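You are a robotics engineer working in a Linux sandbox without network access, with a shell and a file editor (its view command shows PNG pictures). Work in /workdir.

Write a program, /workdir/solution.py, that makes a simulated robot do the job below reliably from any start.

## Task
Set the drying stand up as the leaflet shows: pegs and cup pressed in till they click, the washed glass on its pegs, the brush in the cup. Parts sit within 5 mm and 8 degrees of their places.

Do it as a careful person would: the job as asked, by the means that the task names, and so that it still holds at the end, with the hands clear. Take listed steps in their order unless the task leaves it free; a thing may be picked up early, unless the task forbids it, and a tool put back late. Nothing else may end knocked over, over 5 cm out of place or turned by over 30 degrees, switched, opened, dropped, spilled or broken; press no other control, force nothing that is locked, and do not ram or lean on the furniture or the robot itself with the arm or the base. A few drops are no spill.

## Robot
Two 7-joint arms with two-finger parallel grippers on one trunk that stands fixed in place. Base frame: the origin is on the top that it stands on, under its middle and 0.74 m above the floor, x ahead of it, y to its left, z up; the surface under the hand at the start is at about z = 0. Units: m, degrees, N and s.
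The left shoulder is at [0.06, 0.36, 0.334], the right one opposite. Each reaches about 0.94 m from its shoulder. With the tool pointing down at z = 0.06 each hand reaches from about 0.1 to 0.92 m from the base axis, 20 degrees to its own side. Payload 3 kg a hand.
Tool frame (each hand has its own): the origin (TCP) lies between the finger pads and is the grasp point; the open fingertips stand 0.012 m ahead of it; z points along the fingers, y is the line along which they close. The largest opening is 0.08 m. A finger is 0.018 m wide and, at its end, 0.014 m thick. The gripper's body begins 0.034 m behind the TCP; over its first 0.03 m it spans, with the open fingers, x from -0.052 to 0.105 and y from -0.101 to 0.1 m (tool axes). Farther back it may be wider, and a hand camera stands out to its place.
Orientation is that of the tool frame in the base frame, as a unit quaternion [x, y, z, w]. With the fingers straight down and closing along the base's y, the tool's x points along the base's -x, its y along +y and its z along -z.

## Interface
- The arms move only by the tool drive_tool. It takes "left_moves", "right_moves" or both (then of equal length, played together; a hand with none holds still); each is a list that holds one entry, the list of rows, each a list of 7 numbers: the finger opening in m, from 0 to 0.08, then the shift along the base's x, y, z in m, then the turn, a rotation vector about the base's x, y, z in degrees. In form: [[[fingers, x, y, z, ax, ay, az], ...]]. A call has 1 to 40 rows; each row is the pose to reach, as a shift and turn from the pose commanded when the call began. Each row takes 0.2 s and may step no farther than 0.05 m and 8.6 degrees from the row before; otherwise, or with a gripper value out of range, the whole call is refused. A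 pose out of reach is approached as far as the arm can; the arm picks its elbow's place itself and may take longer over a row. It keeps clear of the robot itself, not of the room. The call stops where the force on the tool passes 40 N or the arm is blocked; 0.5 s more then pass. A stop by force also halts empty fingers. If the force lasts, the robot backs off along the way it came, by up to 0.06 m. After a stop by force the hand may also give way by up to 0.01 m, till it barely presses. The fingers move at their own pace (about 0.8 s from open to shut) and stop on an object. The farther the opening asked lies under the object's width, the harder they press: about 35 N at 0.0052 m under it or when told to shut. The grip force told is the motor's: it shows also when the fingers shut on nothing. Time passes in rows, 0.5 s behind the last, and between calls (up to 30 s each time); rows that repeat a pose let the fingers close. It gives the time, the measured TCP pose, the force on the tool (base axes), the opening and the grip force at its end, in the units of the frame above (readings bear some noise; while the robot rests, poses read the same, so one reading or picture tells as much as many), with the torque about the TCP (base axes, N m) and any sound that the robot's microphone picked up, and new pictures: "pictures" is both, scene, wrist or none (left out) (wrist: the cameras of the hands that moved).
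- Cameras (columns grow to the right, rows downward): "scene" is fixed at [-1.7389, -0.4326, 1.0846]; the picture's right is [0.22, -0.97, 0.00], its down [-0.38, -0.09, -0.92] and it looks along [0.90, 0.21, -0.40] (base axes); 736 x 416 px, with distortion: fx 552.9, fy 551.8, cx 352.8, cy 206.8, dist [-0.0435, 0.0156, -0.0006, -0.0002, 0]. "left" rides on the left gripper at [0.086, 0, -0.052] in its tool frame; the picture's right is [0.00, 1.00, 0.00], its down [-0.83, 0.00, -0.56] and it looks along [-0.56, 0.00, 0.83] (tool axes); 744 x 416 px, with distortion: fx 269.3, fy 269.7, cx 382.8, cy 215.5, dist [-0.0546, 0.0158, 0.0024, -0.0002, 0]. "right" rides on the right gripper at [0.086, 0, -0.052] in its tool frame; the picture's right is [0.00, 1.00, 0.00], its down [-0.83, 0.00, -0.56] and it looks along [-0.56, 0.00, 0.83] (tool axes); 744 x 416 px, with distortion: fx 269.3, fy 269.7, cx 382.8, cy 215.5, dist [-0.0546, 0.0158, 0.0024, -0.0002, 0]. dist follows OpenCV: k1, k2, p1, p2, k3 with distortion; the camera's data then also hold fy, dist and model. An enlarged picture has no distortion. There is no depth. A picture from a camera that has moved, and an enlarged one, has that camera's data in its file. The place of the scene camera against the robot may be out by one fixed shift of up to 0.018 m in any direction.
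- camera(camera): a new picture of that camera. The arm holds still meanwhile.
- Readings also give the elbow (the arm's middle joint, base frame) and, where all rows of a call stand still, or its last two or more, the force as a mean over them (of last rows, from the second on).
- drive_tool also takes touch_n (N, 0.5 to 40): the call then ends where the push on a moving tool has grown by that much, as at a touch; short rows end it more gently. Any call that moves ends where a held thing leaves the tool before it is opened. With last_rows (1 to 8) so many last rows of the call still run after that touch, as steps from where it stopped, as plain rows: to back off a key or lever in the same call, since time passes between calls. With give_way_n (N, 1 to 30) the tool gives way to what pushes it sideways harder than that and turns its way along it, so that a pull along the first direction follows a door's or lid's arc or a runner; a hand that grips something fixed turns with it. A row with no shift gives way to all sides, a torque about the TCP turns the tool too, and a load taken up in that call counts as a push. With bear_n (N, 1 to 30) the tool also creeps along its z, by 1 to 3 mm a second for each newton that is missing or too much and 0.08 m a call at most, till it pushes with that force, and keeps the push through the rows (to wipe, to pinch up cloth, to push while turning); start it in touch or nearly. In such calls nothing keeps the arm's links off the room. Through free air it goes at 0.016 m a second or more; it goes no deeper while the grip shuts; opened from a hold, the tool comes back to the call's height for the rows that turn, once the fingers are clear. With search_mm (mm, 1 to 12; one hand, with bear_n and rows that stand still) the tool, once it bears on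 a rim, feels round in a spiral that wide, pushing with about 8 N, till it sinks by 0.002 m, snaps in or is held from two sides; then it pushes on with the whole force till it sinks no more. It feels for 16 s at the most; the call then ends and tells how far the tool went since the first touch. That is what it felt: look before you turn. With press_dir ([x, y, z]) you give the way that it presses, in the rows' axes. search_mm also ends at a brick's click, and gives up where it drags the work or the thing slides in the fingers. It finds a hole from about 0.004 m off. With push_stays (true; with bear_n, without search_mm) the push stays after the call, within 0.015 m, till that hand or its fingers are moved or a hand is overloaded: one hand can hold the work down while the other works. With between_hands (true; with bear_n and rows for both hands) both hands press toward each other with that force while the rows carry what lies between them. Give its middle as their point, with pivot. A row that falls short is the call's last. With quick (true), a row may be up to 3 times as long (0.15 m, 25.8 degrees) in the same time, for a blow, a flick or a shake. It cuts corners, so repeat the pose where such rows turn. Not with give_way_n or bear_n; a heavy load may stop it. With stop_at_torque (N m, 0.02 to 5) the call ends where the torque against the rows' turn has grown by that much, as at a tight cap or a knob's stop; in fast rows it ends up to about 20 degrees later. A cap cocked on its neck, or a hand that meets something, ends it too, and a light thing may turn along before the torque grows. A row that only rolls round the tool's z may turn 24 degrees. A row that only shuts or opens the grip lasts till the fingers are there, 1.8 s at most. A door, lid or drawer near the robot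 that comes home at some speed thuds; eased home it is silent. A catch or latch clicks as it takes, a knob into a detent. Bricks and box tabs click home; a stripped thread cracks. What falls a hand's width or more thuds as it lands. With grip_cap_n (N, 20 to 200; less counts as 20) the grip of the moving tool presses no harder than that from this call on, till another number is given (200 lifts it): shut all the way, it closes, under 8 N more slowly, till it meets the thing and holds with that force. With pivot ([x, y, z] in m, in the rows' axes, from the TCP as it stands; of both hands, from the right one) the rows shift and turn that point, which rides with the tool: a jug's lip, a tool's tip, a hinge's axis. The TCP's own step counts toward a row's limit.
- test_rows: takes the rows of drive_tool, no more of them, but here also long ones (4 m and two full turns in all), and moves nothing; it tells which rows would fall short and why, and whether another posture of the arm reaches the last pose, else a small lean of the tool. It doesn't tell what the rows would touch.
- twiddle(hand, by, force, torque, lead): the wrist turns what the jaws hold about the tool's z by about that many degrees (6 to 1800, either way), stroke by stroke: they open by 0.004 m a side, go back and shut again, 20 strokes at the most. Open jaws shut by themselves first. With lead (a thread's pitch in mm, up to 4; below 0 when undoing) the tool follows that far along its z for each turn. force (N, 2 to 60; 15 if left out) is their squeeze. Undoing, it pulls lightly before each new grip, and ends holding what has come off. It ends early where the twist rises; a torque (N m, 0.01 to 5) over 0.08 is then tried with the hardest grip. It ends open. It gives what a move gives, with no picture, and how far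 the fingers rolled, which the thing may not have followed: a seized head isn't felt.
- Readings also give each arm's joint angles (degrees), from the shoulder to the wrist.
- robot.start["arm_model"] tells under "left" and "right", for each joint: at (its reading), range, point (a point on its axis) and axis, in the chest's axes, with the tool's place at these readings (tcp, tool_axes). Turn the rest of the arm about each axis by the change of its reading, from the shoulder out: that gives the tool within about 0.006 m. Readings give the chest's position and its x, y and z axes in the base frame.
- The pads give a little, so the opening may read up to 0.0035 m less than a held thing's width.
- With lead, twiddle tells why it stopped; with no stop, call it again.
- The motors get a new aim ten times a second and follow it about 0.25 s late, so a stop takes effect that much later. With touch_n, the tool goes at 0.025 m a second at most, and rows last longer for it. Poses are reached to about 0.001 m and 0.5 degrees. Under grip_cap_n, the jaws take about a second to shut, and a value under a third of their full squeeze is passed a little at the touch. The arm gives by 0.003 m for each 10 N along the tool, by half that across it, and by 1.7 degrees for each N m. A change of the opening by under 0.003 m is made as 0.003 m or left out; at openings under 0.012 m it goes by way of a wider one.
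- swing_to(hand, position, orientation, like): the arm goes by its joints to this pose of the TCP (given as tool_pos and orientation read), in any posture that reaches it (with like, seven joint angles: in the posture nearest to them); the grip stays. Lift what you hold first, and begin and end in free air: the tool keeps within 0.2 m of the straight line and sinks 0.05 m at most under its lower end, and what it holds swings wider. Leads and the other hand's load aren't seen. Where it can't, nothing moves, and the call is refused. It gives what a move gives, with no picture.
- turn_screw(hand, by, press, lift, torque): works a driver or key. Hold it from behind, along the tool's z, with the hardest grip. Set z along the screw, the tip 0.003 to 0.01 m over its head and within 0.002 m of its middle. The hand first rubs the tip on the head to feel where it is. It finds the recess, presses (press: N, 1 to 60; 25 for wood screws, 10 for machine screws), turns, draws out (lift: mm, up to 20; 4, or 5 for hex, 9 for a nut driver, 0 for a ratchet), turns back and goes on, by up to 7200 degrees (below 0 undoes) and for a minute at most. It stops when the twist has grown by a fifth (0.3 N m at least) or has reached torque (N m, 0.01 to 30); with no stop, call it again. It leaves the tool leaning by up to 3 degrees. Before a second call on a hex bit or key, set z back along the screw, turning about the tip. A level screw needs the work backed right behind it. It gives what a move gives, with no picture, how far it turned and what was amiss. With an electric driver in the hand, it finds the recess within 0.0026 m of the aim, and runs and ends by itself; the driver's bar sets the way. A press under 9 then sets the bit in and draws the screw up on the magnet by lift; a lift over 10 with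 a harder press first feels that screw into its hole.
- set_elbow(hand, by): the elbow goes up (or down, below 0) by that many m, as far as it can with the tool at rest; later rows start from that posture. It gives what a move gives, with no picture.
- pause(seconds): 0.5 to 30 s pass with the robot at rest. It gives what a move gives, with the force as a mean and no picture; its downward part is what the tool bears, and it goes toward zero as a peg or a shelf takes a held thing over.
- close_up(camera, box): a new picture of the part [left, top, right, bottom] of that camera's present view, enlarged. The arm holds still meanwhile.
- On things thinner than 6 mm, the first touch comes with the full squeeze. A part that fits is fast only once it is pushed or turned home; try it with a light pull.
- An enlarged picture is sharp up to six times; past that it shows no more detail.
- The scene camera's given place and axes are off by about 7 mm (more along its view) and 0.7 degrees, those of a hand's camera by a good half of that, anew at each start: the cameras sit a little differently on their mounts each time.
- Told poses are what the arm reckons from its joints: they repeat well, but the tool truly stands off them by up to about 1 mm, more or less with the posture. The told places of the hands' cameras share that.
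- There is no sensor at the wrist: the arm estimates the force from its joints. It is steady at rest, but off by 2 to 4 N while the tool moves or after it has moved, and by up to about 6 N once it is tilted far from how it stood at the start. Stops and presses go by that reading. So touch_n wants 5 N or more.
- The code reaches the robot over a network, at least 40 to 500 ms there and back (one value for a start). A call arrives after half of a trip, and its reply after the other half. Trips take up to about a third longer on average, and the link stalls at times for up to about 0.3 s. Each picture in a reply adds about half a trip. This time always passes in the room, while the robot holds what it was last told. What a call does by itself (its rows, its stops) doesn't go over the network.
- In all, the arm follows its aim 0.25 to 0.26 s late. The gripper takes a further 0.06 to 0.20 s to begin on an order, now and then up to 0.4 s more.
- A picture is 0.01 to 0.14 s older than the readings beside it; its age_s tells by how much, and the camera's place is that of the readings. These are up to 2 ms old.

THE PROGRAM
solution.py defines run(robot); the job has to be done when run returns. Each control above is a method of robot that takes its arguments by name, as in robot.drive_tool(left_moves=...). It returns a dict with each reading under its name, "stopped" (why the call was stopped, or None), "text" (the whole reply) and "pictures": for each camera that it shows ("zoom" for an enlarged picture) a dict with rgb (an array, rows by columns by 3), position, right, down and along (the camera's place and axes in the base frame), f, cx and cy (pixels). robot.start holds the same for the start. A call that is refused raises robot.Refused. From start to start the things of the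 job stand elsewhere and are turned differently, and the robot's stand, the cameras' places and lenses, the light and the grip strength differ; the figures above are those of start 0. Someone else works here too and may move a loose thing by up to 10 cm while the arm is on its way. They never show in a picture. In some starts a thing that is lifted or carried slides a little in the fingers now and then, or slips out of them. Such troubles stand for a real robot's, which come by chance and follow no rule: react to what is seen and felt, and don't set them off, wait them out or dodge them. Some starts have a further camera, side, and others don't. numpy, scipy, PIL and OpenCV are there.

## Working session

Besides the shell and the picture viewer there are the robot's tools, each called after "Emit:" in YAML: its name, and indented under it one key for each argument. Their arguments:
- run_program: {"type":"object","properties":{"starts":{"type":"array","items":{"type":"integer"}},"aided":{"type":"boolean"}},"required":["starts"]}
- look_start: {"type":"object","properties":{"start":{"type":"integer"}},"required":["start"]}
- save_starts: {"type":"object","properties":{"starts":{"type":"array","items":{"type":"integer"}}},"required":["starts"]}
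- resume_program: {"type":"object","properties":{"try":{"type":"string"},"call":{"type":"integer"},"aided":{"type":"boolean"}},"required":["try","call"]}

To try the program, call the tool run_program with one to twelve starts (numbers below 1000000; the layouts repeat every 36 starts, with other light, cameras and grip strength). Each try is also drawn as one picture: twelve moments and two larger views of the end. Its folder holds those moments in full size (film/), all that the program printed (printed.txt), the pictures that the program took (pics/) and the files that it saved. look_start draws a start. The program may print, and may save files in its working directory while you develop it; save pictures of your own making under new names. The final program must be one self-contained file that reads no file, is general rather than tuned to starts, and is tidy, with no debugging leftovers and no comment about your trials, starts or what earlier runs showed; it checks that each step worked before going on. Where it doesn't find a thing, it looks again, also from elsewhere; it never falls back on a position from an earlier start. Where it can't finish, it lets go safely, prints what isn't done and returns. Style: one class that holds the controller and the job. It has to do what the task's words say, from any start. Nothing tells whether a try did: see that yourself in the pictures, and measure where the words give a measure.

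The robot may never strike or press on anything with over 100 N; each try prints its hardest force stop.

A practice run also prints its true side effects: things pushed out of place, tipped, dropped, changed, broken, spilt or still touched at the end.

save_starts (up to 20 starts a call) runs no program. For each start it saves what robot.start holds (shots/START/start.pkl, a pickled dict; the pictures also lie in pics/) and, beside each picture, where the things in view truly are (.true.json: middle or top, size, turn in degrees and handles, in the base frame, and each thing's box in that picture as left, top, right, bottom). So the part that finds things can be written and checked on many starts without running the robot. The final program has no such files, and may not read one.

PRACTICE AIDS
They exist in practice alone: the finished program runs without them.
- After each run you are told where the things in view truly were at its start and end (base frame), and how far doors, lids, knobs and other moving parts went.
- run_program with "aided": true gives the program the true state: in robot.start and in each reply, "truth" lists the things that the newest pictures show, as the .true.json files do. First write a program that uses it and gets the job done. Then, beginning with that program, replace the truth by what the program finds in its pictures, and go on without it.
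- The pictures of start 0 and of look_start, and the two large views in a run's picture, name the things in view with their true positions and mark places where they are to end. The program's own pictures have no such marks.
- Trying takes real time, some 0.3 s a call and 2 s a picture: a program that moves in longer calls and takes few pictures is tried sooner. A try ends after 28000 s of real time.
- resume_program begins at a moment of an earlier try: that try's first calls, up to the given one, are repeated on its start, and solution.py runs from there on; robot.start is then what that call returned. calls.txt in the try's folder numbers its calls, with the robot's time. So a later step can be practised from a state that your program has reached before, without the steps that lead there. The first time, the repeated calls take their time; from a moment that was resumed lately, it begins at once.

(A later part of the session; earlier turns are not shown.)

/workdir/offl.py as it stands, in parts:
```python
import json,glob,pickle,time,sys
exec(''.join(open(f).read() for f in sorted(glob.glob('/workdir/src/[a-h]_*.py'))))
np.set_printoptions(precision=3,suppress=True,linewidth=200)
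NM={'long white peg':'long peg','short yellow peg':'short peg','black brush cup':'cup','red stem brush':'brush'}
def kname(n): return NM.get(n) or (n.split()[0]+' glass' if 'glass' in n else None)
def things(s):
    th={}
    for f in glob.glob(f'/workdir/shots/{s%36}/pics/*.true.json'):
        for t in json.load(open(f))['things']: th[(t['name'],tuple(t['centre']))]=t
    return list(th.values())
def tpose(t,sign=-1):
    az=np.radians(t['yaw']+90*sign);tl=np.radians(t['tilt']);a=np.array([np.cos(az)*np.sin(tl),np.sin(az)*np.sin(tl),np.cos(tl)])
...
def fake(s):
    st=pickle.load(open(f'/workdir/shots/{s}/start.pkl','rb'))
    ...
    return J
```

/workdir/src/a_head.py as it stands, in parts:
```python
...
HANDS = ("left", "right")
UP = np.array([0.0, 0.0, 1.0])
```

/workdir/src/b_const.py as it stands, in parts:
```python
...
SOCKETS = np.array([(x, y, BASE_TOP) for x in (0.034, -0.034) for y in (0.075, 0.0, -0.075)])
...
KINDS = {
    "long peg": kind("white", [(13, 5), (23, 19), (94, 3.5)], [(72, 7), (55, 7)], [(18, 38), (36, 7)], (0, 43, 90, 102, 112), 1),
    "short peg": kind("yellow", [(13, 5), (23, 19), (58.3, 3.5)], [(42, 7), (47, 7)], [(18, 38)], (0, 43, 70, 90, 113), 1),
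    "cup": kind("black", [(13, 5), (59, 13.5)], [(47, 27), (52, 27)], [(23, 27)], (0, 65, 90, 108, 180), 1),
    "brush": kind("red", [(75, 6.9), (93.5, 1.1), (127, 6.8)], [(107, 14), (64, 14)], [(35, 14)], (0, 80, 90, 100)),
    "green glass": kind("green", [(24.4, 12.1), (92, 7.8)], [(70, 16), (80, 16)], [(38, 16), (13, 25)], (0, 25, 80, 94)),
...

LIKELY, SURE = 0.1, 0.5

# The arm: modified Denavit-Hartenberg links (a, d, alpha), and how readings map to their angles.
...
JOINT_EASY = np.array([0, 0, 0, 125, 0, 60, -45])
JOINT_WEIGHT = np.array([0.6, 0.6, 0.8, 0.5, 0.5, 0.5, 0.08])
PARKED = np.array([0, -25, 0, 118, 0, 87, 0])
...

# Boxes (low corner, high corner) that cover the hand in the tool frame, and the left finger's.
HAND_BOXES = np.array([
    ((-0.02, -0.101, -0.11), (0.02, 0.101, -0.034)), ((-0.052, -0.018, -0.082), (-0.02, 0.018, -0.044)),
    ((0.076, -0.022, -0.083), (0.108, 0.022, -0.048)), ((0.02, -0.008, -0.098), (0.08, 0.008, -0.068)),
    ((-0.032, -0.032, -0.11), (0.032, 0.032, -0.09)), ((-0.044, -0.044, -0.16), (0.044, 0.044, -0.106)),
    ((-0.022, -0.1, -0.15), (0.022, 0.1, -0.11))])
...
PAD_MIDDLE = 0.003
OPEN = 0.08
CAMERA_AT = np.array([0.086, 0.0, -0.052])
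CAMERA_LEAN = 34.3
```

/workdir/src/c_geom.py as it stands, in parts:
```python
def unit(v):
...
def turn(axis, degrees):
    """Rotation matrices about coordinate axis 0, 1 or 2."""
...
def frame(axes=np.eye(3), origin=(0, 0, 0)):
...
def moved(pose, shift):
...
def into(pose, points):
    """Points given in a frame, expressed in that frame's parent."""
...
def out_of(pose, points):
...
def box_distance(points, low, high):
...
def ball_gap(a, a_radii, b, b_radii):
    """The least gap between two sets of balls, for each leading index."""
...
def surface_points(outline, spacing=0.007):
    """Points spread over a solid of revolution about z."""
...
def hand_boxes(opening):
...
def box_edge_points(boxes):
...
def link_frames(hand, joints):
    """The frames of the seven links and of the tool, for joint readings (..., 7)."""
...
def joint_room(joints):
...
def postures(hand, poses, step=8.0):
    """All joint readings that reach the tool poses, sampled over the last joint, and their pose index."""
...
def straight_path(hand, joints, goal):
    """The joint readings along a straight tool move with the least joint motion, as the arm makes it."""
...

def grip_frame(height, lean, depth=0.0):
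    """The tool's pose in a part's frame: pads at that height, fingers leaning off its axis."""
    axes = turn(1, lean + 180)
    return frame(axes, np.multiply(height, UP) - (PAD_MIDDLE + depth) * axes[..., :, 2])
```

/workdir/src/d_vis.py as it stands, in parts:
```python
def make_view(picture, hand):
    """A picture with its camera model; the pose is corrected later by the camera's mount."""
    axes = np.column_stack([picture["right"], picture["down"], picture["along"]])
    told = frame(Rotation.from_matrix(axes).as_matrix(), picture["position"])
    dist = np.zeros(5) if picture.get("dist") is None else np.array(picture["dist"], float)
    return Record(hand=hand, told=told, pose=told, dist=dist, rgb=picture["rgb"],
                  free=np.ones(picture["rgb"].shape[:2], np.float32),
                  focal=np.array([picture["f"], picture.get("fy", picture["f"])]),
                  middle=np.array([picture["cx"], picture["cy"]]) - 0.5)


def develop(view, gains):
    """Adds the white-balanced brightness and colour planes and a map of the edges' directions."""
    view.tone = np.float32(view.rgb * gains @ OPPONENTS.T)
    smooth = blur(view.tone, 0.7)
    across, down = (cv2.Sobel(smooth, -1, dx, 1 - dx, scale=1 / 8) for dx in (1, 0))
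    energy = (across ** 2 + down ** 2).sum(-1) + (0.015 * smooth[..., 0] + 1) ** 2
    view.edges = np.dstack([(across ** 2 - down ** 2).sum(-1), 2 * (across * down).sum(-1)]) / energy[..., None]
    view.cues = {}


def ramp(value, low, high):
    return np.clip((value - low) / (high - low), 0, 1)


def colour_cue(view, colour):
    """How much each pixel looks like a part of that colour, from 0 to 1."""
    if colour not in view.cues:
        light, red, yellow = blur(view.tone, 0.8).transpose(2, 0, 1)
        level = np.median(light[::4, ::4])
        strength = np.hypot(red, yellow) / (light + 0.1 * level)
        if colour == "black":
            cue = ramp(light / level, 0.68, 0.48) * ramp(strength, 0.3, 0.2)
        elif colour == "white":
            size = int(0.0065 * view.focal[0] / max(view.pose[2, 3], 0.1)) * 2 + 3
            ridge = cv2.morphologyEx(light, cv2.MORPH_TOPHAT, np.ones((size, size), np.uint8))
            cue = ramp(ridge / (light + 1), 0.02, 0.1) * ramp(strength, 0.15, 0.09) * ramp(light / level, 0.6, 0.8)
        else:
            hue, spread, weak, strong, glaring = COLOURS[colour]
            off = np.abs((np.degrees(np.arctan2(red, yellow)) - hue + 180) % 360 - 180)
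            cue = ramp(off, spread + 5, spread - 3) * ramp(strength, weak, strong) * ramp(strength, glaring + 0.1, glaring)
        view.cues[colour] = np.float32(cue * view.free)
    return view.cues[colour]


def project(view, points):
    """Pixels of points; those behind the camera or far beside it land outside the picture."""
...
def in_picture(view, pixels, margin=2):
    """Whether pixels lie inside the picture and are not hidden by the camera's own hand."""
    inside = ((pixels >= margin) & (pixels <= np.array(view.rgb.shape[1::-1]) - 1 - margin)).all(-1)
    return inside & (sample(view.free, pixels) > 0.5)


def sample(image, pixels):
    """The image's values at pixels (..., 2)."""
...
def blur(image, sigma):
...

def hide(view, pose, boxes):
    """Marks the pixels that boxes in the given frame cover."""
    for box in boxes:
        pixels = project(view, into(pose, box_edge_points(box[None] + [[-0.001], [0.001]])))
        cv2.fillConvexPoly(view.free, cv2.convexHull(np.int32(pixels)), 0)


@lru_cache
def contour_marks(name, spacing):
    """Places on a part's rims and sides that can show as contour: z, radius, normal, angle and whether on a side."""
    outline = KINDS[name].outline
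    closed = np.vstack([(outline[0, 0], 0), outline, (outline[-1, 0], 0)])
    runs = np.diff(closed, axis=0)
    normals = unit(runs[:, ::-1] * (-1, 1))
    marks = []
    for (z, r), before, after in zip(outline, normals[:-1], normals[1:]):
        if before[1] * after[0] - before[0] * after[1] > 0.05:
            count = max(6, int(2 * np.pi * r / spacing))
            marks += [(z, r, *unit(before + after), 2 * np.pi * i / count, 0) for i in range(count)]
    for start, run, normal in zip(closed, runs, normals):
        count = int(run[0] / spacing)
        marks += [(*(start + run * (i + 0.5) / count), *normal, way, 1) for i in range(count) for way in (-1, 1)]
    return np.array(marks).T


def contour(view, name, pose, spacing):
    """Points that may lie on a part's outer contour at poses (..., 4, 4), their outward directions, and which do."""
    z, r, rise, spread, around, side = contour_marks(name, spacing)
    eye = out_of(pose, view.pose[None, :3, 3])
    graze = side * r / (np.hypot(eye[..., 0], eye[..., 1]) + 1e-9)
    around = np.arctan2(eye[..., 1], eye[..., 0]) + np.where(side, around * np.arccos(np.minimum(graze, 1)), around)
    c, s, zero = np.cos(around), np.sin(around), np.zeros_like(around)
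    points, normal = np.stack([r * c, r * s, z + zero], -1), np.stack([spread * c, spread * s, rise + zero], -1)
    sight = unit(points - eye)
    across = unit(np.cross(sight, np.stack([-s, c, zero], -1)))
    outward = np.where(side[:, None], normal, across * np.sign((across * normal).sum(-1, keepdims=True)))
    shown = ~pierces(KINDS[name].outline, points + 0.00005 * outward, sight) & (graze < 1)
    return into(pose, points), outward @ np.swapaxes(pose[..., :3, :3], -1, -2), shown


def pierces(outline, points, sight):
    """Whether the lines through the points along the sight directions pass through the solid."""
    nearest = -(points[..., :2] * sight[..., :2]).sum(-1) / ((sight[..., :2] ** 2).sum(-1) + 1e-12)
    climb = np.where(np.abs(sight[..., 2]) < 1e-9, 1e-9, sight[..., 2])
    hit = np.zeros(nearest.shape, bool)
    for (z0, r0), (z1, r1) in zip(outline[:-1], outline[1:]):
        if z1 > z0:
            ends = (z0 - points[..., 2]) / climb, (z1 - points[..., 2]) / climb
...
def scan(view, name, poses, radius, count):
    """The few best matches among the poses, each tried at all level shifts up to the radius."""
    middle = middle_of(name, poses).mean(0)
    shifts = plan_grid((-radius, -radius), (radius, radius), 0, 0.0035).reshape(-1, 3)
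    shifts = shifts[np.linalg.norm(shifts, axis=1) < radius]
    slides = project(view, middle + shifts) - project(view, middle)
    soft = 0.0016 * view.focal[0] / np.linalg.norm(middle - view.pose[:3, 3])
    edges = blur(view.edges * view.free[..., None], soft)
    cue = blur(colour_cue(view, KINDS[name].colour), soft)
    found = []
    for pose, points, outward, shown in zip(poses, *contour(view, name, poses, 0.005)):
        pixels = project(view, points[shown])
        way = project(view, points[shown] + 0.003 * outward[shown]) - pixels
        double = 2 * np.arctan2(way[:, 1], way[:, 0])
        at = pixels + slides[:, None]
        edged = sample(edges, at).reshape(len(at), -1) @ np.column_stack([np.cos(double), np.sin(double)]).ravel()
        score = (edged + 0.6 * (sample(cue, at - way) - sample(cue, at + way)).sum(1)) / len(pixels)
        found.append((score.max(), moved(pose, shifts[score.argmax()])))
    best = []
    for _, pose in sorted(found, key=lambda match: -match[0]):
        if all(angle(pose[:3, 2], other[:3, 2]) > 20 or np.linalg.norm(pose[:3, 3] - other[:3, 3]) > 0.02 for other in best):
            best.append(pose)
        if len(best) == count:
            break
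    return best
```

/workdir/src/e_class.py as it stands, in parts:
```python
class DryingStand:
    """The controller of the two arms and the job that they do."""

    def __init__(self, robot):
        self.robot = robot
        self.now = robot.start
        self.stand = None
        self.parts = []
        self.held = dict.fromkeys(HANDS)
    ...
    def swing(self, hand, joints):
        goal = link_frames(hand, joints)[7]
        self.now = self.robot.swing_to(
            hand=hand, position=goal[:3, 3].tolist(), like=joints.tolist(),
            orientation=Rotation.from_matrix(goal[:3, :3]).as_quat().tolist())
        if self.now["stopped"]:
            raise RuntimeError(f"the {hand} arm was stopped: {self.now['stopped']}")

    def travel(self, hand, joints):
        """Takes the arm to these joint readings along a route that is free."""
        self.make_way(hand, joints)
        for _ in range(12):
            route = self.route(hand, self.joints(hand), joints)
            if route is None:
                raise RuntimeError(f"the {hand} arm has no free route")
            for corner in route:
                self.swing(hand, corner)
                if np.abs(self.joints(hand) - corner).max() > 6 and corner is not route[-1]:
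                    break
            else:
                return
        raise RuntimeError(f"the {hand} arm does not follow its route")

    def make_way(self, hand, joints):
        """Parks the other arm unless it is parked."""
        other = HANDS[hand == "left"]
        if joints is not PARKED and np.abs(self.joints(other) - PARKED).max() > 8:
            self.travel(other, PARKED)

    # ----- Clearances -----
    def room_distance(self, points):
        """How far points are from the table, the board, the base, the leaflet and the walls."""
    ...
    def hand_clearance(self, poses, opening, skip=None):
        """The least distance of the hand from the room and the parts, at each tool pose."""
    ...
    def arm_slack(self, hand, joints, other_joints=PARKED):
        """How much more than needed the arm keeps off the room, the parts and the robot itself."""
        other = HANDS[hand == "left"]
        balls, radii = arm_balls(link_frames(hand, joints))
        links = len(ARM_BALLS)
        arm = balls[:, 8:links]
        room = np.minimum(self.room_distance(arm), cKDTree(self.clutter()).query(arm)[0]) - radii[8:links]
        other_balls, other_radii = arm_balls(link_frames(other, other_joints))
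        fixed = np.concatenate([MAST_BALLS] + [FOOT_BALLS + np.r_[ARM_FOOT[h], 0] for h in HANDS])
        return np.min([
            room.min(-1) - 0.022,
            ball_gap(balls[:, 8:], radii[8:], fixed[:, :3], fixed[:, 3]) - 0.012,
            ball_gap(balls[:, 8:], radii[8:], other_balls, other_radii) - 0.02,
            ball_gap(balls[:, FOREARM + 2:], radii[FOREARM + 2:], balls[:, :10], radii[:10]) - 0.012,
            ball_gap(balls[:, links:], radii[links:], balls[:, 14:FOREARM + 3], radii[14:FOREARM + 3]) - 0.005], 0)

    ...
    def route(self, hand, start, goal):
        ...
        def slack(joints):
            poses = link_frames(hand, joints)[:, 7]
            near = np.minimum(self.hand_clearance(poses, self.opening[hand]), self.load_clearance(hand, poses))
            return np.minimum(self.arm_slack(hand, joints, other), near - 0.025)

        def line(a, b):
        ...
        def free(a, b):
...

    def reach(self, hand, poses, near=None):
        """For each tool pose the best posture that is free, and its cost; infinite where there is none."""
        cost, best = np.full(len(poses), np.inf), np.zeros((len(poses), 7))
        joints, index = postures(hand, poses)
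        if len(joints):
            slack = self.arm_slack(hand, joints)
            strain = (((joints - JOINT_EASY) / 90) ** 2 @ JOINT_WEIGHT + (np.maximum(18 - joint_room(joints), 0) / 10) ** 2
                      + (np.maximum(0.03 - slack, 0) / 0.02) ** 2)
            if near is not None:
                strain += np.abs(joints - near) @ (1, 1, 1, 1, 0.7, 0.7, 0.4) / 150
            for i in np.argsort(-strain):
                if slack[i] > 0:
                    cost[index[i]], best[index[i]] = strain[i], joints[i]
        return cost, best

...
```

View /workdir/tmp/a.png

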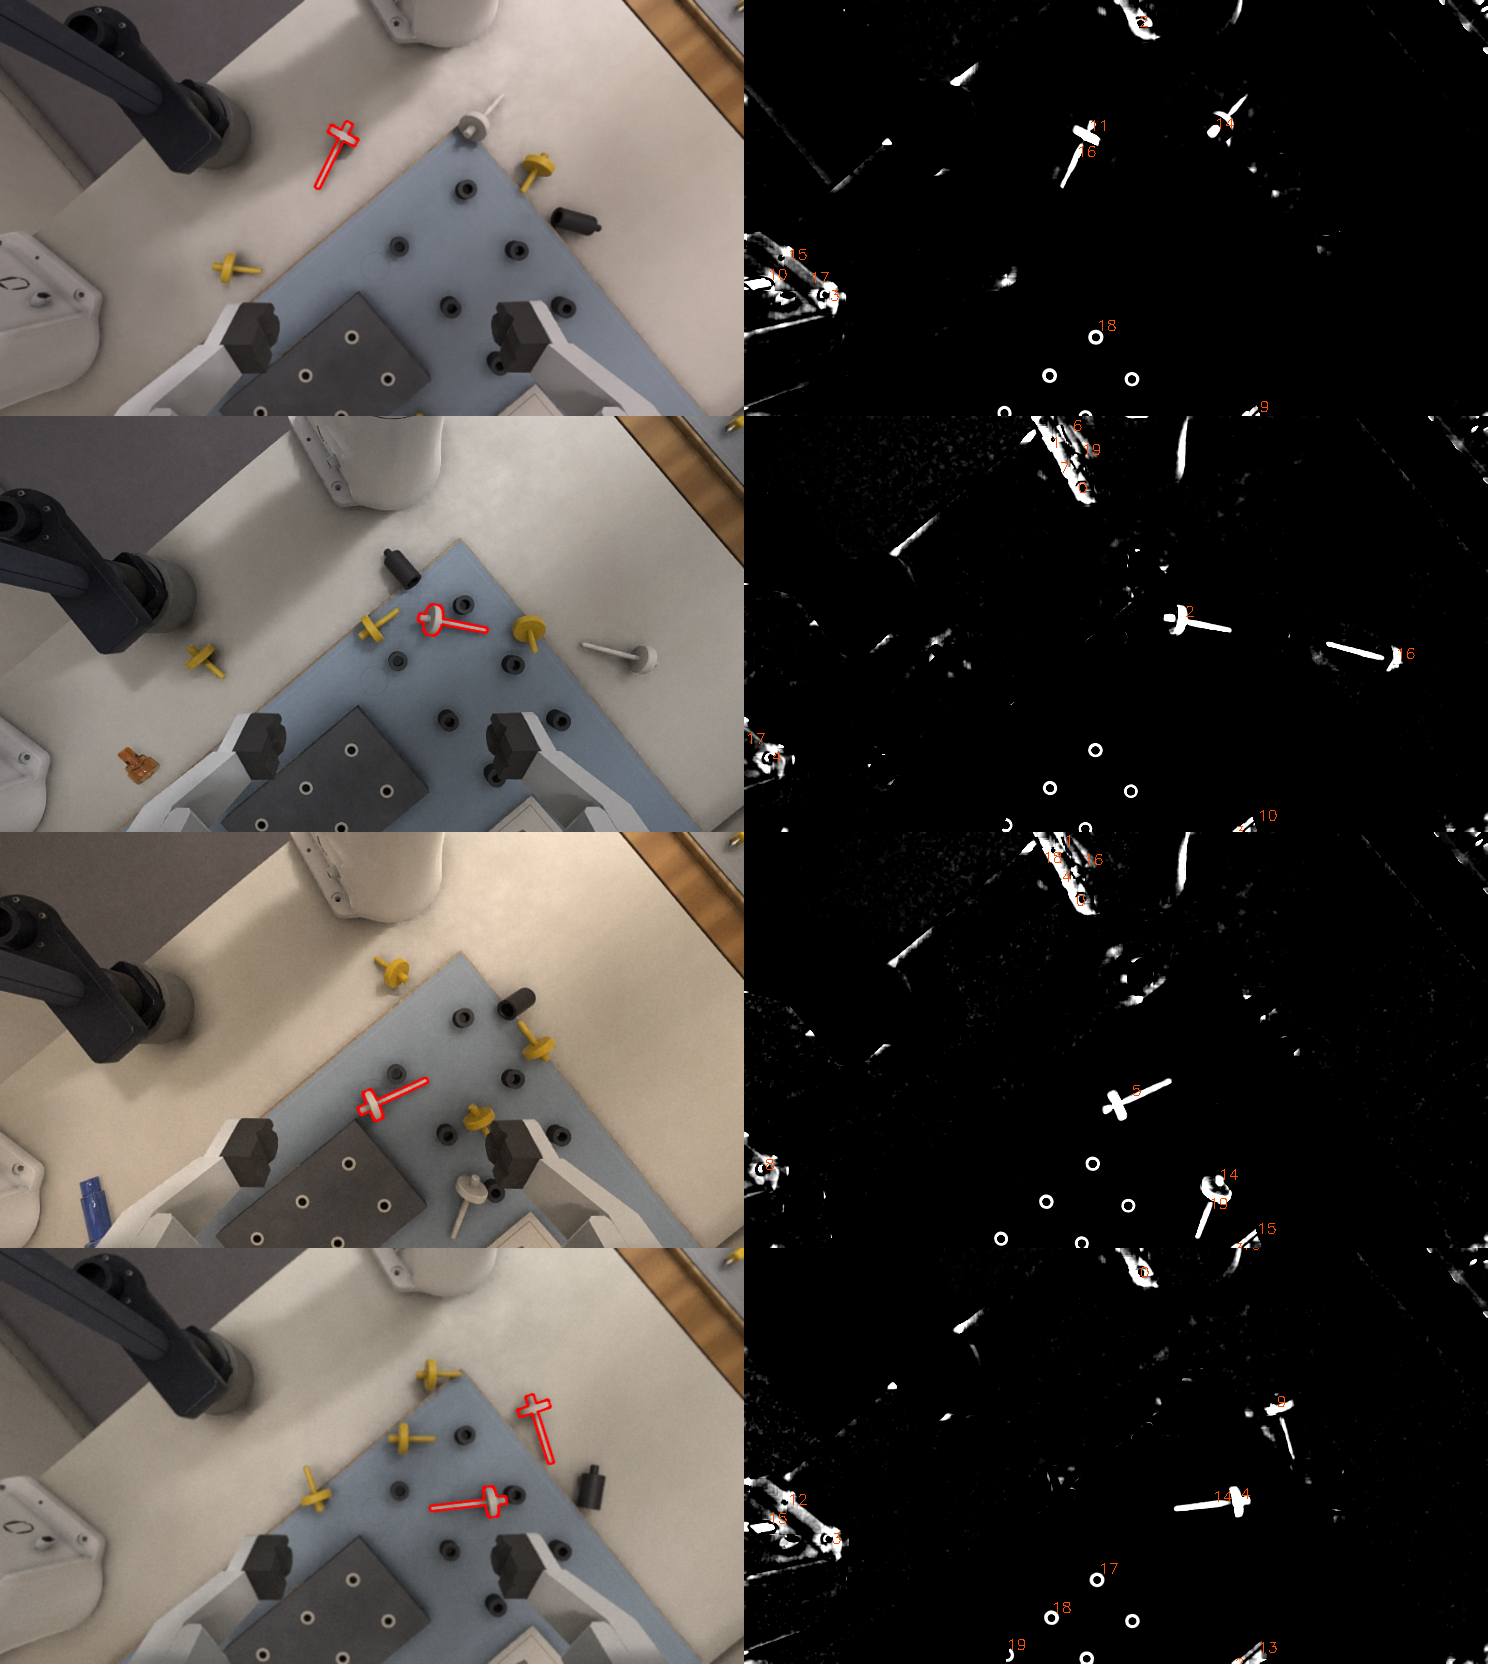

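```bash
cd /workdir && python3 - <<'E'
s=open('src/d_vis.py').read()
a=s.index('def develop');b=s.index('def ramp')
s=s[:a]+'''def edge_map(view):
    """The direction of the edge at each pixel, as the cosine and sine of twice its angle, faded where it is faint."""
    smooth = blur(view.tone, 0.7)
    across, down = (cv2.Sobel(smooth, -1, dx, 1 - dx, scale=1 / 8) for dx in (1, 0))
    energy = (across ** 2 + down ** 2).sum(-1) + (0.015 * smooth[..., 0] + 1) ** 2
    return np.dstack([(across ** 2 - down ** 2).sum(-1), 2 * (across * down).sum(-1)]) * (view.free / energy)[..., None]


'''+s[b:]
s=s.replace("    if colour not in view.cues:\n","    if view.cue[0] != colour:\n")
s=s.replace("        view.cues[colour] = np.float32(cue * view.free)\n    return view.cues[colour]","        view.cue = colour, np.float32(cue * view.free)\n    return view.cue[1]")
s=s.replace('''free=np.ones(picture["rgb"].shape[:2], np.float32),''','''free=np.ones(picture["rgb"].shape[:2], np.uint8), tone=None, cue=(None, None),''')
s=s.replace("(sample(view.free, pixels) > 0.5)","(sample(view.free, pixels) > 0)")
s=s.replace("edges = blur(view.edges * view.free[..., None], soft)","edges = blur(edge_map(view), soft)")
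a=s.index('def hide');b=s.index('@lru_cache')
s=s[:a]+'''def blot(mask, view, points):
    """Clears a mask where the hull of those points lies that are in front of the camera."""
    points = points[out_of(view.pose, points)[:, 2] > 0.01]
    if len(points) > 2:
        cv2.fillConvexPoly(mask, cv2.convexHull(np.int32(project(view, points))), 0)


'''+s[b:]
open('src/d_vis.py','w').write(s)

s=open('src/b_const.py').read()
s=s.replace('''
# Boxes (low corner''','''FOOT_HULL = np.array([(x, side * y, z) for side in (1, -1) for x, y, z in (
    (0.075, 0.025, 0), (0.058, 0.06, 0), (0.03, 0.1, 0), (0.03, 0.1, 0.02), (-0.16, 0.1, 0), (-0.16, 0.1, 0.02),
    (0.06, 0.025, 0.14), (0.025, 0.06, 0.14), (-0.1, 0.05, 0.14))])
SPOKES = np.array([(x, y, z) for x in (-1, 0, 1) for y in (-1, 0, 1) for z in (-1, 0, 1) if x or y or z], float)

# Boxes (low corner''')
s=s.replace('''LIKELY, SURE = 0.1, 0.5
''','''LIKELY, SURE = 0.3, 0.5

# The leaflet's steps in their order: the part and its socket; then the height of each kind's foot once it is home.
STEPS = (("long peg", 0), ("long peg", 2), ("cup", 1), ("short peg", 3), ("short peg", 4), ("short peg", 5),
         ("green glass", 0), ("blue glass", 2), ("brush", 1), ("orange glass", 3), ("purple glass", 4), ("pink glass", 5))
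SPIGOT, DISC, CUP_FLOOR = 0.013, 0.010, 0.004
''')
s=s.replace("OPEN = 0.08\n","OPEN, SPARE = 0.08, 0.016\n")
open('src/b_const.py','w').write(s)

s=open('src/c_geom.py').read()
a=s.index('def grip_frame')
s=s[:a]+'''@lru_cache
def grips(name, final):
    """The ways to grip a kind of part at which neither fingers nor hand meet the rest of it.

    Each has the tool's pose in the part's frame.  Final grips are for putting the part in.
    """
    points = surface_points(KINDS[name].outline, 0.003)
    found = []
    for rank, (height, width) in enumerate(KINDS[name].holds if final else KINDS[name].takes):
        wider = np.hypot(points[:, 0], points[:, 1]) > width / 2 + 0.0003
        boxes = hand_boxes(width)
        for lean in range(-60, 61, 15) if final else [*range(-180, -44, 15), *range(60, 180, 15)]:
            for depth in (0.0, 0.004, -0.004)[:1 if final else 3]:
                axes = turn(1, lean + 180)
                pose = frame(axes, height * UP - (PAD_MIDDLE + depth) * axes[:, 2])
                gaps = box_distance(out_of(pose, points)[:, None], boxes[:, 0], boxes[:, 1])
                if gaps[:, :len(HAND_BOXES)].min() > 0.004 and gaps[wider].min(initial=1) > 0.0015:
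                    cost = (lean / 30) ** 2 if final else ((abs(lean) - 90) / 50) ** 2 + 1.5 * (lean > 0)
                    found.append(Record(pose=pose, width=width, cost=cost + 150 * abs(depth) + 0.7 * rank))
    return found


def hands_gap(a, a_opening, b, b_opening):
    """The least gap between a hand at pose a and the other at each of the poses b."""
    def gap(pose, opening, other_opening):
        boxes = hand_boxes(other_opening)
        points = into(pose, box_edge_points(hand_boxes(opening)))
        return box_distance(points[..., None, :], boxes[:, 0], boxes[:, 1]).min((-1, -2))

    between = np.linalg.inv(a) @ b
    return np.minimum(gap(between, b_opening, a_opening), gap(np.linalg.inv(between), a_opening, b_opening))


def backed(pose, distance):
    return moved(pose, -distance * pose[..., :3, 2])


def other_hand(hand):
    return HANDS[hand == "left"]


def combinations(*values):
    return [grid.ravel() for grid in np.meshgrid(*values, indexing="ij")]
'''
open('src/c_geom.py','w').write(s)

s=open('src/e_class.py').read()
a=s.index('    def reach(');s=s[:a]+'''    def reach(self, hand, poses):
        """For each tool pose the best posture that is free, and its cost; infinite where there is none."""
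        cost, best = np.full(len(poses), np.inf), np.zeros((len(poses), 7))
        for first in range(0, len(poses), 150):
            joints, index = postures(hand, poses[first:first + 150])
            strain = ((joints - JOINT_EASY) / 90) ** 2 @ JOINT_WEIGHT + (np.maximum(18 - joint_room(joints), 0) / 10) ** 2
            order = np.lexsort((strain, index))
            joints, index, strain = joints[order], index[order] + first, strain[order]
            rank = np.arange(len(index)) - np.searchsorted(index, index)
            for low, high in ((0, 1), (1, 4), (4, 10), (10, 16), (16, 22), (22, 28)):
                tried = np.flatnonzero((rank >= low) & (rank < high) & (strain < np.minimum(cost[index], 5)))
                if len(tried):
                    slack = self.arm_slack(hand, joints[tried])
                    total = strain[tried] + np.where(slack > 0, (np.maximum(0.03 - slack, 0) / 0.02) ** 2, np.inf)
                    for i, value in zip(tried, total):
                        if value < cost[index[i]]:
                            cost[index[i]], best[index[i]] = value, joints[i]
        return cost, best

    def way_out(self, hand, joints, shift, opening, skip, other_joints=PARKED):
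        """The posture at the end of a straight shift of the tool, if that way is free."""
        path = straight_path(hand, joints, moved(link_frames(hand, joints)[7], shift))
        if path is None or joint_room(path).min() < 3 or self.arm_slack(hand, path, other_joints).min() < -0.004:
            return None
        return path[-1] if self.hand_clearance(link_frames(hand, path)[:, 7], opening, skip).min() > 0.002 else None

    def stances(self, hand, part, part_pose, ways):
        """The postures in which a hand has a part at a pose by one of these grips, cheapest first."""
        which, rolls = combinations(np.arange(len(ways)), np.arange(0, 360, 15.0))
        poses = part_pose @ frame(turn(2, rolls)) @ np.array([way.pose for way in ways])[which]
        widths = np.array([way.width for way in ways])[which]
        gap = np.full(len(poses), -1.0)
        for width in set(widths):
            chosen = (widths == width) & (np.abs(poses[:, 2, 1]) < 0.55) & (poses[:, 2, 2] < -0.3)
            if chosen.any():
                gap[chosen] = self.hand_clearance(poses[chosen], width + SPARE, part)
        which, poses, gap = which[gap > 0.002], poses[gap > 0.002], gap[gap > 0.002]
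        cost, joints = self.reach(hand, poses)
        cost += (np.maximum(0.008 - gap, 0) / 0.004) ** 2 + (poses[:, 2, 1] / 0.25) ** 2 + 2 * (1 + poses[:, 2, 2])
        found = [Record(hand=hand, grip=ways[which[i]], pose=poses[i], joints=joints[i], cost=cost[i] + ways[which[i]].cost)
                 for i in np.flatnonzero(np.isfinite(cost))]
        return sorted(found, key=lambda stance: stance.cost)

    def open_stance(self, stances, part, shift):
        """The first of the stances that has a free way in, with the posture from which that way starts."""
        for stance in stances[:25]:
            stance.shift = shift(stance)
            stance.over = self.way_out(stance.hand, stance.joints, stance.shift, stance.grip.width + SPARE, part)
            if stance.over is not None:
                return stance
        return None

    def plan_put(self, hand, part, place, ways):
        """How a hand can bring a part down to its place by one of these grips."""
        return self.open_stance(self.stances(hand, part, place.pose, ways), part, lambda _: place.rise * UP)

    def plan_take(self, part, place):
        """How to pick a part up: by a grip that also puts it in, or by one from which the other hand takes it."""
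        def way_in(stance):
            axis = part.pose[:3, 2]
            return 0.065 * (unit(axis + UP * 0.3) if axis[2] > 0.6 else UP)

        offers = []
        for hand in HANDS:
            for final in (True, False):
                stances = self.stances(hand, part, part.pose, grips(part.name, final))
                offers += [(stance.cost + 2.5 * (not final), final, stance) for stance in stances[:12]]
        refused = []
        for cost, final, stance in sorted(offers, key=lambda offer: offer[0]):
            key = stance.hand, id(stance.grip)
            if key not in refused and len(refused) < 10 and self.open_stance([stance], part, way_in):
                if (self.plan_put(stance.hand, part, place, [stance.grip]) if final
                        else self.plan_handover(stance.hand, part, place, stance.grip)):
                    stance.cost, stance.final = cost, final
                    return stance
                refused.append(key)
        return None

    def plan_handover(self, giver, part, place, grip):
        """Where the two hands can meet so that the other takes a part by a grip that puts it in."""
        taker, side = other_hand(giver), 1 if giver == "left" else -1
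        puts = self.stances(taker, part, place.pose, grips(part.name, True))
        ways = list({id(stance.grip): stance.grip for stance in puts}.values())[:8]
        if not ways:
            return None
        which, rolls = combinations(np.arange(len(ways)), np.arange(0, 360, 30.0))
        holds = frame(turn(2, rolls)) @ np.array([way.pose for way in ways])[which]
        gap = np.array([hands_gap(grip.pose, grip.width + SPARE, np.array([hold, backed(hold, 0.02)]), ways[i].width + SPARE).min()
                        for i, hold in zip(which, holds)])
        facing = holds[:, :2, 0] @ grip.pose[:2, 2]
        awkward = np.array([way.cost for way in ways])[which] + 0.5 * (1 - facing) + (np.maximum(0.006 - gap, 0) / 0.002) ** 2
        chosen = [i for i in np.argsort(awkward) if gap[i] > 0.002][:5]
        x, y, z, heading, tilt, roll = combinations(
            (0.24, 0.32), (-0.06, 0.06), (0.14, 0.21), -side * np.array([65, 90, 115]), (35, 55, 75), (-40, -20, 0, 20, 40))
        roll = roll - np.degrees(np.arctan2(grip.pose[1, 2], grip.pose[0, 2]))
        meets = frame(turn(2, heading) @ turn(1, tilt) @ turn(2, roll), np.column_stack([x, y, z]))
        give_cost, give = self.reach(giver, meets @ grip.pose)
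        give_cost += 6 * z
        best = np.argsort(give_cost)[:150]
        best = best[np.isfinite(give_cost[best])]
        best = best[self.hand_clearance(meets[best] @ grip.pose, grip.width + SPARE, part) > 0.025]
        offers = []
        for i in chosen:
            take_cost, take = self.reach(taker, meets[best] @ holds[i])
            offers += [(awkward[i] + give_cost[m] + take_cost[k], i, m, take[k]) for k, m in enumerate(best) if take_cost[k] < np.inf]
        for cost, i, m, take in sorted(offers, key=lambda offer: offer[0])[:40]:
            hold, gives = meets[m] @ holds[i], meets[m] @ grip.pose
            way = ways[which[i]]
            over = self.way_out(taker, take, 0.06 * meets[m, :3, 2], way.width + SPARE, part, give[m])
            if over is not None and self.way_out(giver, give[m], -0.09 * gives[:3, 2], grip.width + SPARE, part, take) is not None:
                return Record(cost=cost, give=give[m], over=over, grip=Record(pose=holds[i], width=way.width, cost=0), hold=hold)
        return None

    def plan_view(self, hand, target, distance, yaws, slants=(0,), sides=(0,)):
        """The cost and posture of the best of these views of a point by a hand's camera."""
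        yaw, slant, side = combinations(yaws, slants, sides)
        axes = turn(2, side) @ turn(1, slant) @ turn(2, yaw - side) @ turn(1, 180) @ turn(2, 90)
        camera = frame(turn(1, -CAMERA_LEAN) @ turn(2, 90), CAMERA_AT)
        poses = frame(axes, target - distance * axes[:, :, 2]) @ np.linalg.inv(camera)
        cost, joints = self.reach(hand, poses)
        cost += (slant / 25) ** 2 + np.where(self.hand_clearance(poses, self.opening[hand]) > 0.025, 0, np.inf)
        return cost.min(), joints[cost.argmin()]
'''
s=s.replace('HANDS[hand == "left"]','other_hand(hand)')
s=s.replace('''            ball_gap(balls[:, 8:], radii[8:], other_balls, other_radii) - 0.02,
''','''            ball_gap(arm, radii[8:links], other_balls, other_radii) - 0.02,
            ball_gap(balls[:, links:], radii[links:], other_balls[:links], other_radii[:links]) - 0.02,
''')
s=s.replace('''            return np.minimum(self.arm_slack(hand, joints, other), near - 0.025)
''','''            apart = hands_gap(link_frames(other_hand(hand), other)[7], self.opening[other_hand(hand)], poses, self.opening[hand])
            return np.min([self.arm_slack(hand, joints, other), near - 0.025, apart - 0.035], 0)
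''')
s=s.replace('''    def make_way(self, hand, joints):
        """Parks the other arm unless it is parked."""
        other = other_hand(hand)
        if joints is not PARKED and np.abs(self.joints(other) - PARKED).max() > 8:
            self.travel(other, PARKED)
''','''    def go(self, hand, joints):
        """Parks the other arm and takes this one to these joint readings."""
        if np.abs(self.joints(other_hand(hand)) - PARKED).max() > 8:
            self.travel(other_hand(hand), PARKED)
        self.travel(hand, joints)
''').replace("        self.make_way(hand, joints)\n","")
s=s.replace("RuntimeError","Setback")
s=s.replace("class DryingStand:",'''

class Setback(Exception):
    """A step did not work out and has to be tried anew."""


class DryingStand:''')
open('src/e_class.py','w').write(s)
E
grep -n "Setback\|^class" src/e_class.py; cat > t_plan.py <<'E'
from offl import *
import resource
def place(J,n,k):
    z={'long peg':-SPIGOT,'short peg':-SPIGOT,'cup':-SPIGOT,'brush':CUP_FLOOR}.get(n,DISC)
    rise=0.045 if z<0 else 0.07 if n=='brush' else 0.1 if k<3 else 0.06
    return Record(pose=J.stand@frame(origin=SOCKETS[k]+z*UP),rise=rise)
def fixsign(J,s):
    for p,t in zip(J.parts,[t for t in things(s) if kname(t['name'])]):
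        p.pose=min([tpose(t,g) for g in (-1,1)],key=lambda q:abs(J.room_distance(into(q,surface_points(KINDS[p.name].outline,0.004))).min())+(0.001 if q[2,2]>0.3 and 0 else 0))
if __name__=='__main__':
  for s in [int(a) for a in sys.argv[1:]]:
    J=fake(s);out=[];t0=time.time()
    for n,k in STEPS:
        pl=place(J,n,k);c=[(J.plan_take(p,pl),p) for p in J.parts if p.name==n and not p.done]
        if not c: out.append(n[:3]+' absent');continue
        ok=[x for x in c if x[0]]
        if ok:
            st,p=min(ok,key=lambda x:x[0].cost);lean=round((np.degrees(np.arctan2(-st.grip.pose[0,2],-st.grip.pose[2,2]))))
            out.append(f"{n[:3]} {st.hand[0]}{'D' if st.final else 'H'}{lean}:{st.cost:.1f}")
        else:
            p=c[0][1];out.append(f'{n[:3]} NONE@{p.pose[:3,3]}')
        p.done=True;p.pose=pl.pose
    print(s,round(time.time()-t0),' '.join(out),resource.getrusage(0).ru_maxrss//1024,flush=True)
E
OPENBLAS_NUM_THREADS=1 timeout 500 python3 t_plan.py 0 1 2 3
```

```text
3:class Setback(Exception):
7:class DryingStand:
46:            raise Setback(f"the {hand} arm was stopped: {self.now['stopped']}")
53:                raise Setback(f"the {hand} arm has no free route")
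60:        raise Setback(f"the {hand} arm does not follow its route")
0 15 lon rH-90:4.9 lon absent cup NONE@[0.123 0.241 0.013] sho lH-90:2.9 sho rH-90:3.0 sho rH-90:3.0 gre lD0:0.4 blu rD0:0.2 bru lD0:0.3 ora lD0:0.4 pur lD0:0.4 pin lD0:0.4 120
1 12 lon lH-90:4.2 lon rH-105:5.0 cup rH-60:5.4 sho rH-90:3.1 sho rD-45:3.4 sho lD-45:3.5 gre rD0:0.2 blu rD0:0.2 bru lD0:0.3 ora rD15:0.5 pur NONE@[ 0.136 -0.22   0.012] pin lD0:0.4 120
2 15 lon lH-90:2.9 lon lH-105:6.9 cup NONE@[0.44  0.388 0.013] sho rH-105:3.4 sho rH-60:4.5 sho lH-105:7.4 gre lD0:0.5 blu lD0:0.4 bru lD0:0.3 ora rD0:0.2 pur rH-90:3.6 pin lD0:0.6 120
3 7 lon lH-120:5.1 lon lH-90:6.8 cup NONE@[0.139 0.242 0.014] sho rH-90:2.9 sho NONE@[ 0.421 -0.039  0.03 ] sho NONE@[0.432 0.034 0.03 ] gre lD0:0.7 blu NONE@[ 0.18  -0.249  0.011] bru lD0:0.4 ora rD0:0.3 pur rD15:1.0 pin rD0:0.3 120
```

```bash
cd /workdir && cat > t_dbg.py <<'E'
from t_plan import *
s,name=int(sys.argv[1]),sys.argv[2];J=fake(s)
for n,k in STEPS:
    pl=place(J,n,k);P=[p for p in J.parts if p.name==n and not p.done]
    if n.startswith(name):
        for p in P:
            print('part',out_of(J.stand,p.pose[None,:3,3])[0],p.pose[:3,2],'room',J.room_distance(into(p.pose,surface_points(KINDS[n].outline))).min())
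            for h in HANDS:
                st=J.stances(h,p,p.pose,grips(n,False));print(h,len(st),[(round(x.cost,1),round(np.degrees(np.arctan2(-x.grip.pose[0,2],-x.grip.pose[2,2])))) for x in st[:6]])
                if st: print(' open',J.open_stance(st,p,lambda _:0.065*UP) is not None,'puts',len(J.stances(other_hand(h),p,pl.pose,grips(n,True))),'hand',J.plan_handover(h,p,pl,st[0].grip) is not None)
        break
    if P: P[0].done=True;P[0].pose=pl.pose
E
export OPENBLAS_NUM_THREADS=1; python3 t_dbg.py 0 cup; python3 t_dbg.py 2 cup; python3 t_dbg.py 3 short;python3 t_dbg.py 3 blue; python3 t_dbg.py 1 purple
```

```text
part [-0.182  0.189  0.013] [ 0.326 -0.946  0.   ] room -0.0005000000000000056
left 0 []
right 0 []
part [0.085 0.386 0.013] [-0.978  0.208  0.   ] room -0.0005000000000000022
left 0 []
right 0 []
part [0.116 0.009 0.03 ] [0.454 0.891 0.   ] room -6.938893903907228e-18
left 0 []
right 0 []
part [0.008 0.199 0.03 ] [-0.891  0.454  0.   ] room -3.469446951953614e-18
left 34 [(np.float64(0.7), -105), (np.float64(1.0), -120), (np.float64(1.1), -90), (np.float64(1.3), -105), (np.float64(1.6), -75), (np.float64(1.6), -120)]
 open True puts 208 hand True
right 37 [(np.float64(0.4), -90), (np.float64(0.5), -105), (np.float64(0.6), -75), (np.float64(1.0), -90), (np.float64(1.1), -105), (np.float64(1.1), -120)]
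 open True puts 205 hand True
part [0.127 0.082 0.03 ] [-0.07   0.998  0.   ] room -3.469446951953614e-18
left 0 []
right 0 []
part [-0.125 -0.201  0.011] [ 0. -0.  1.] room 3.469446951953614e-18
left 1 [(np.float64(7.2), -45)]
 open True puts 48 hand False
right 0 []
part [-0.219 -0.222  0.012] [0.999 0.035 0.   ] room -0.00030000000000000165
left 0 []
right 0 []
```

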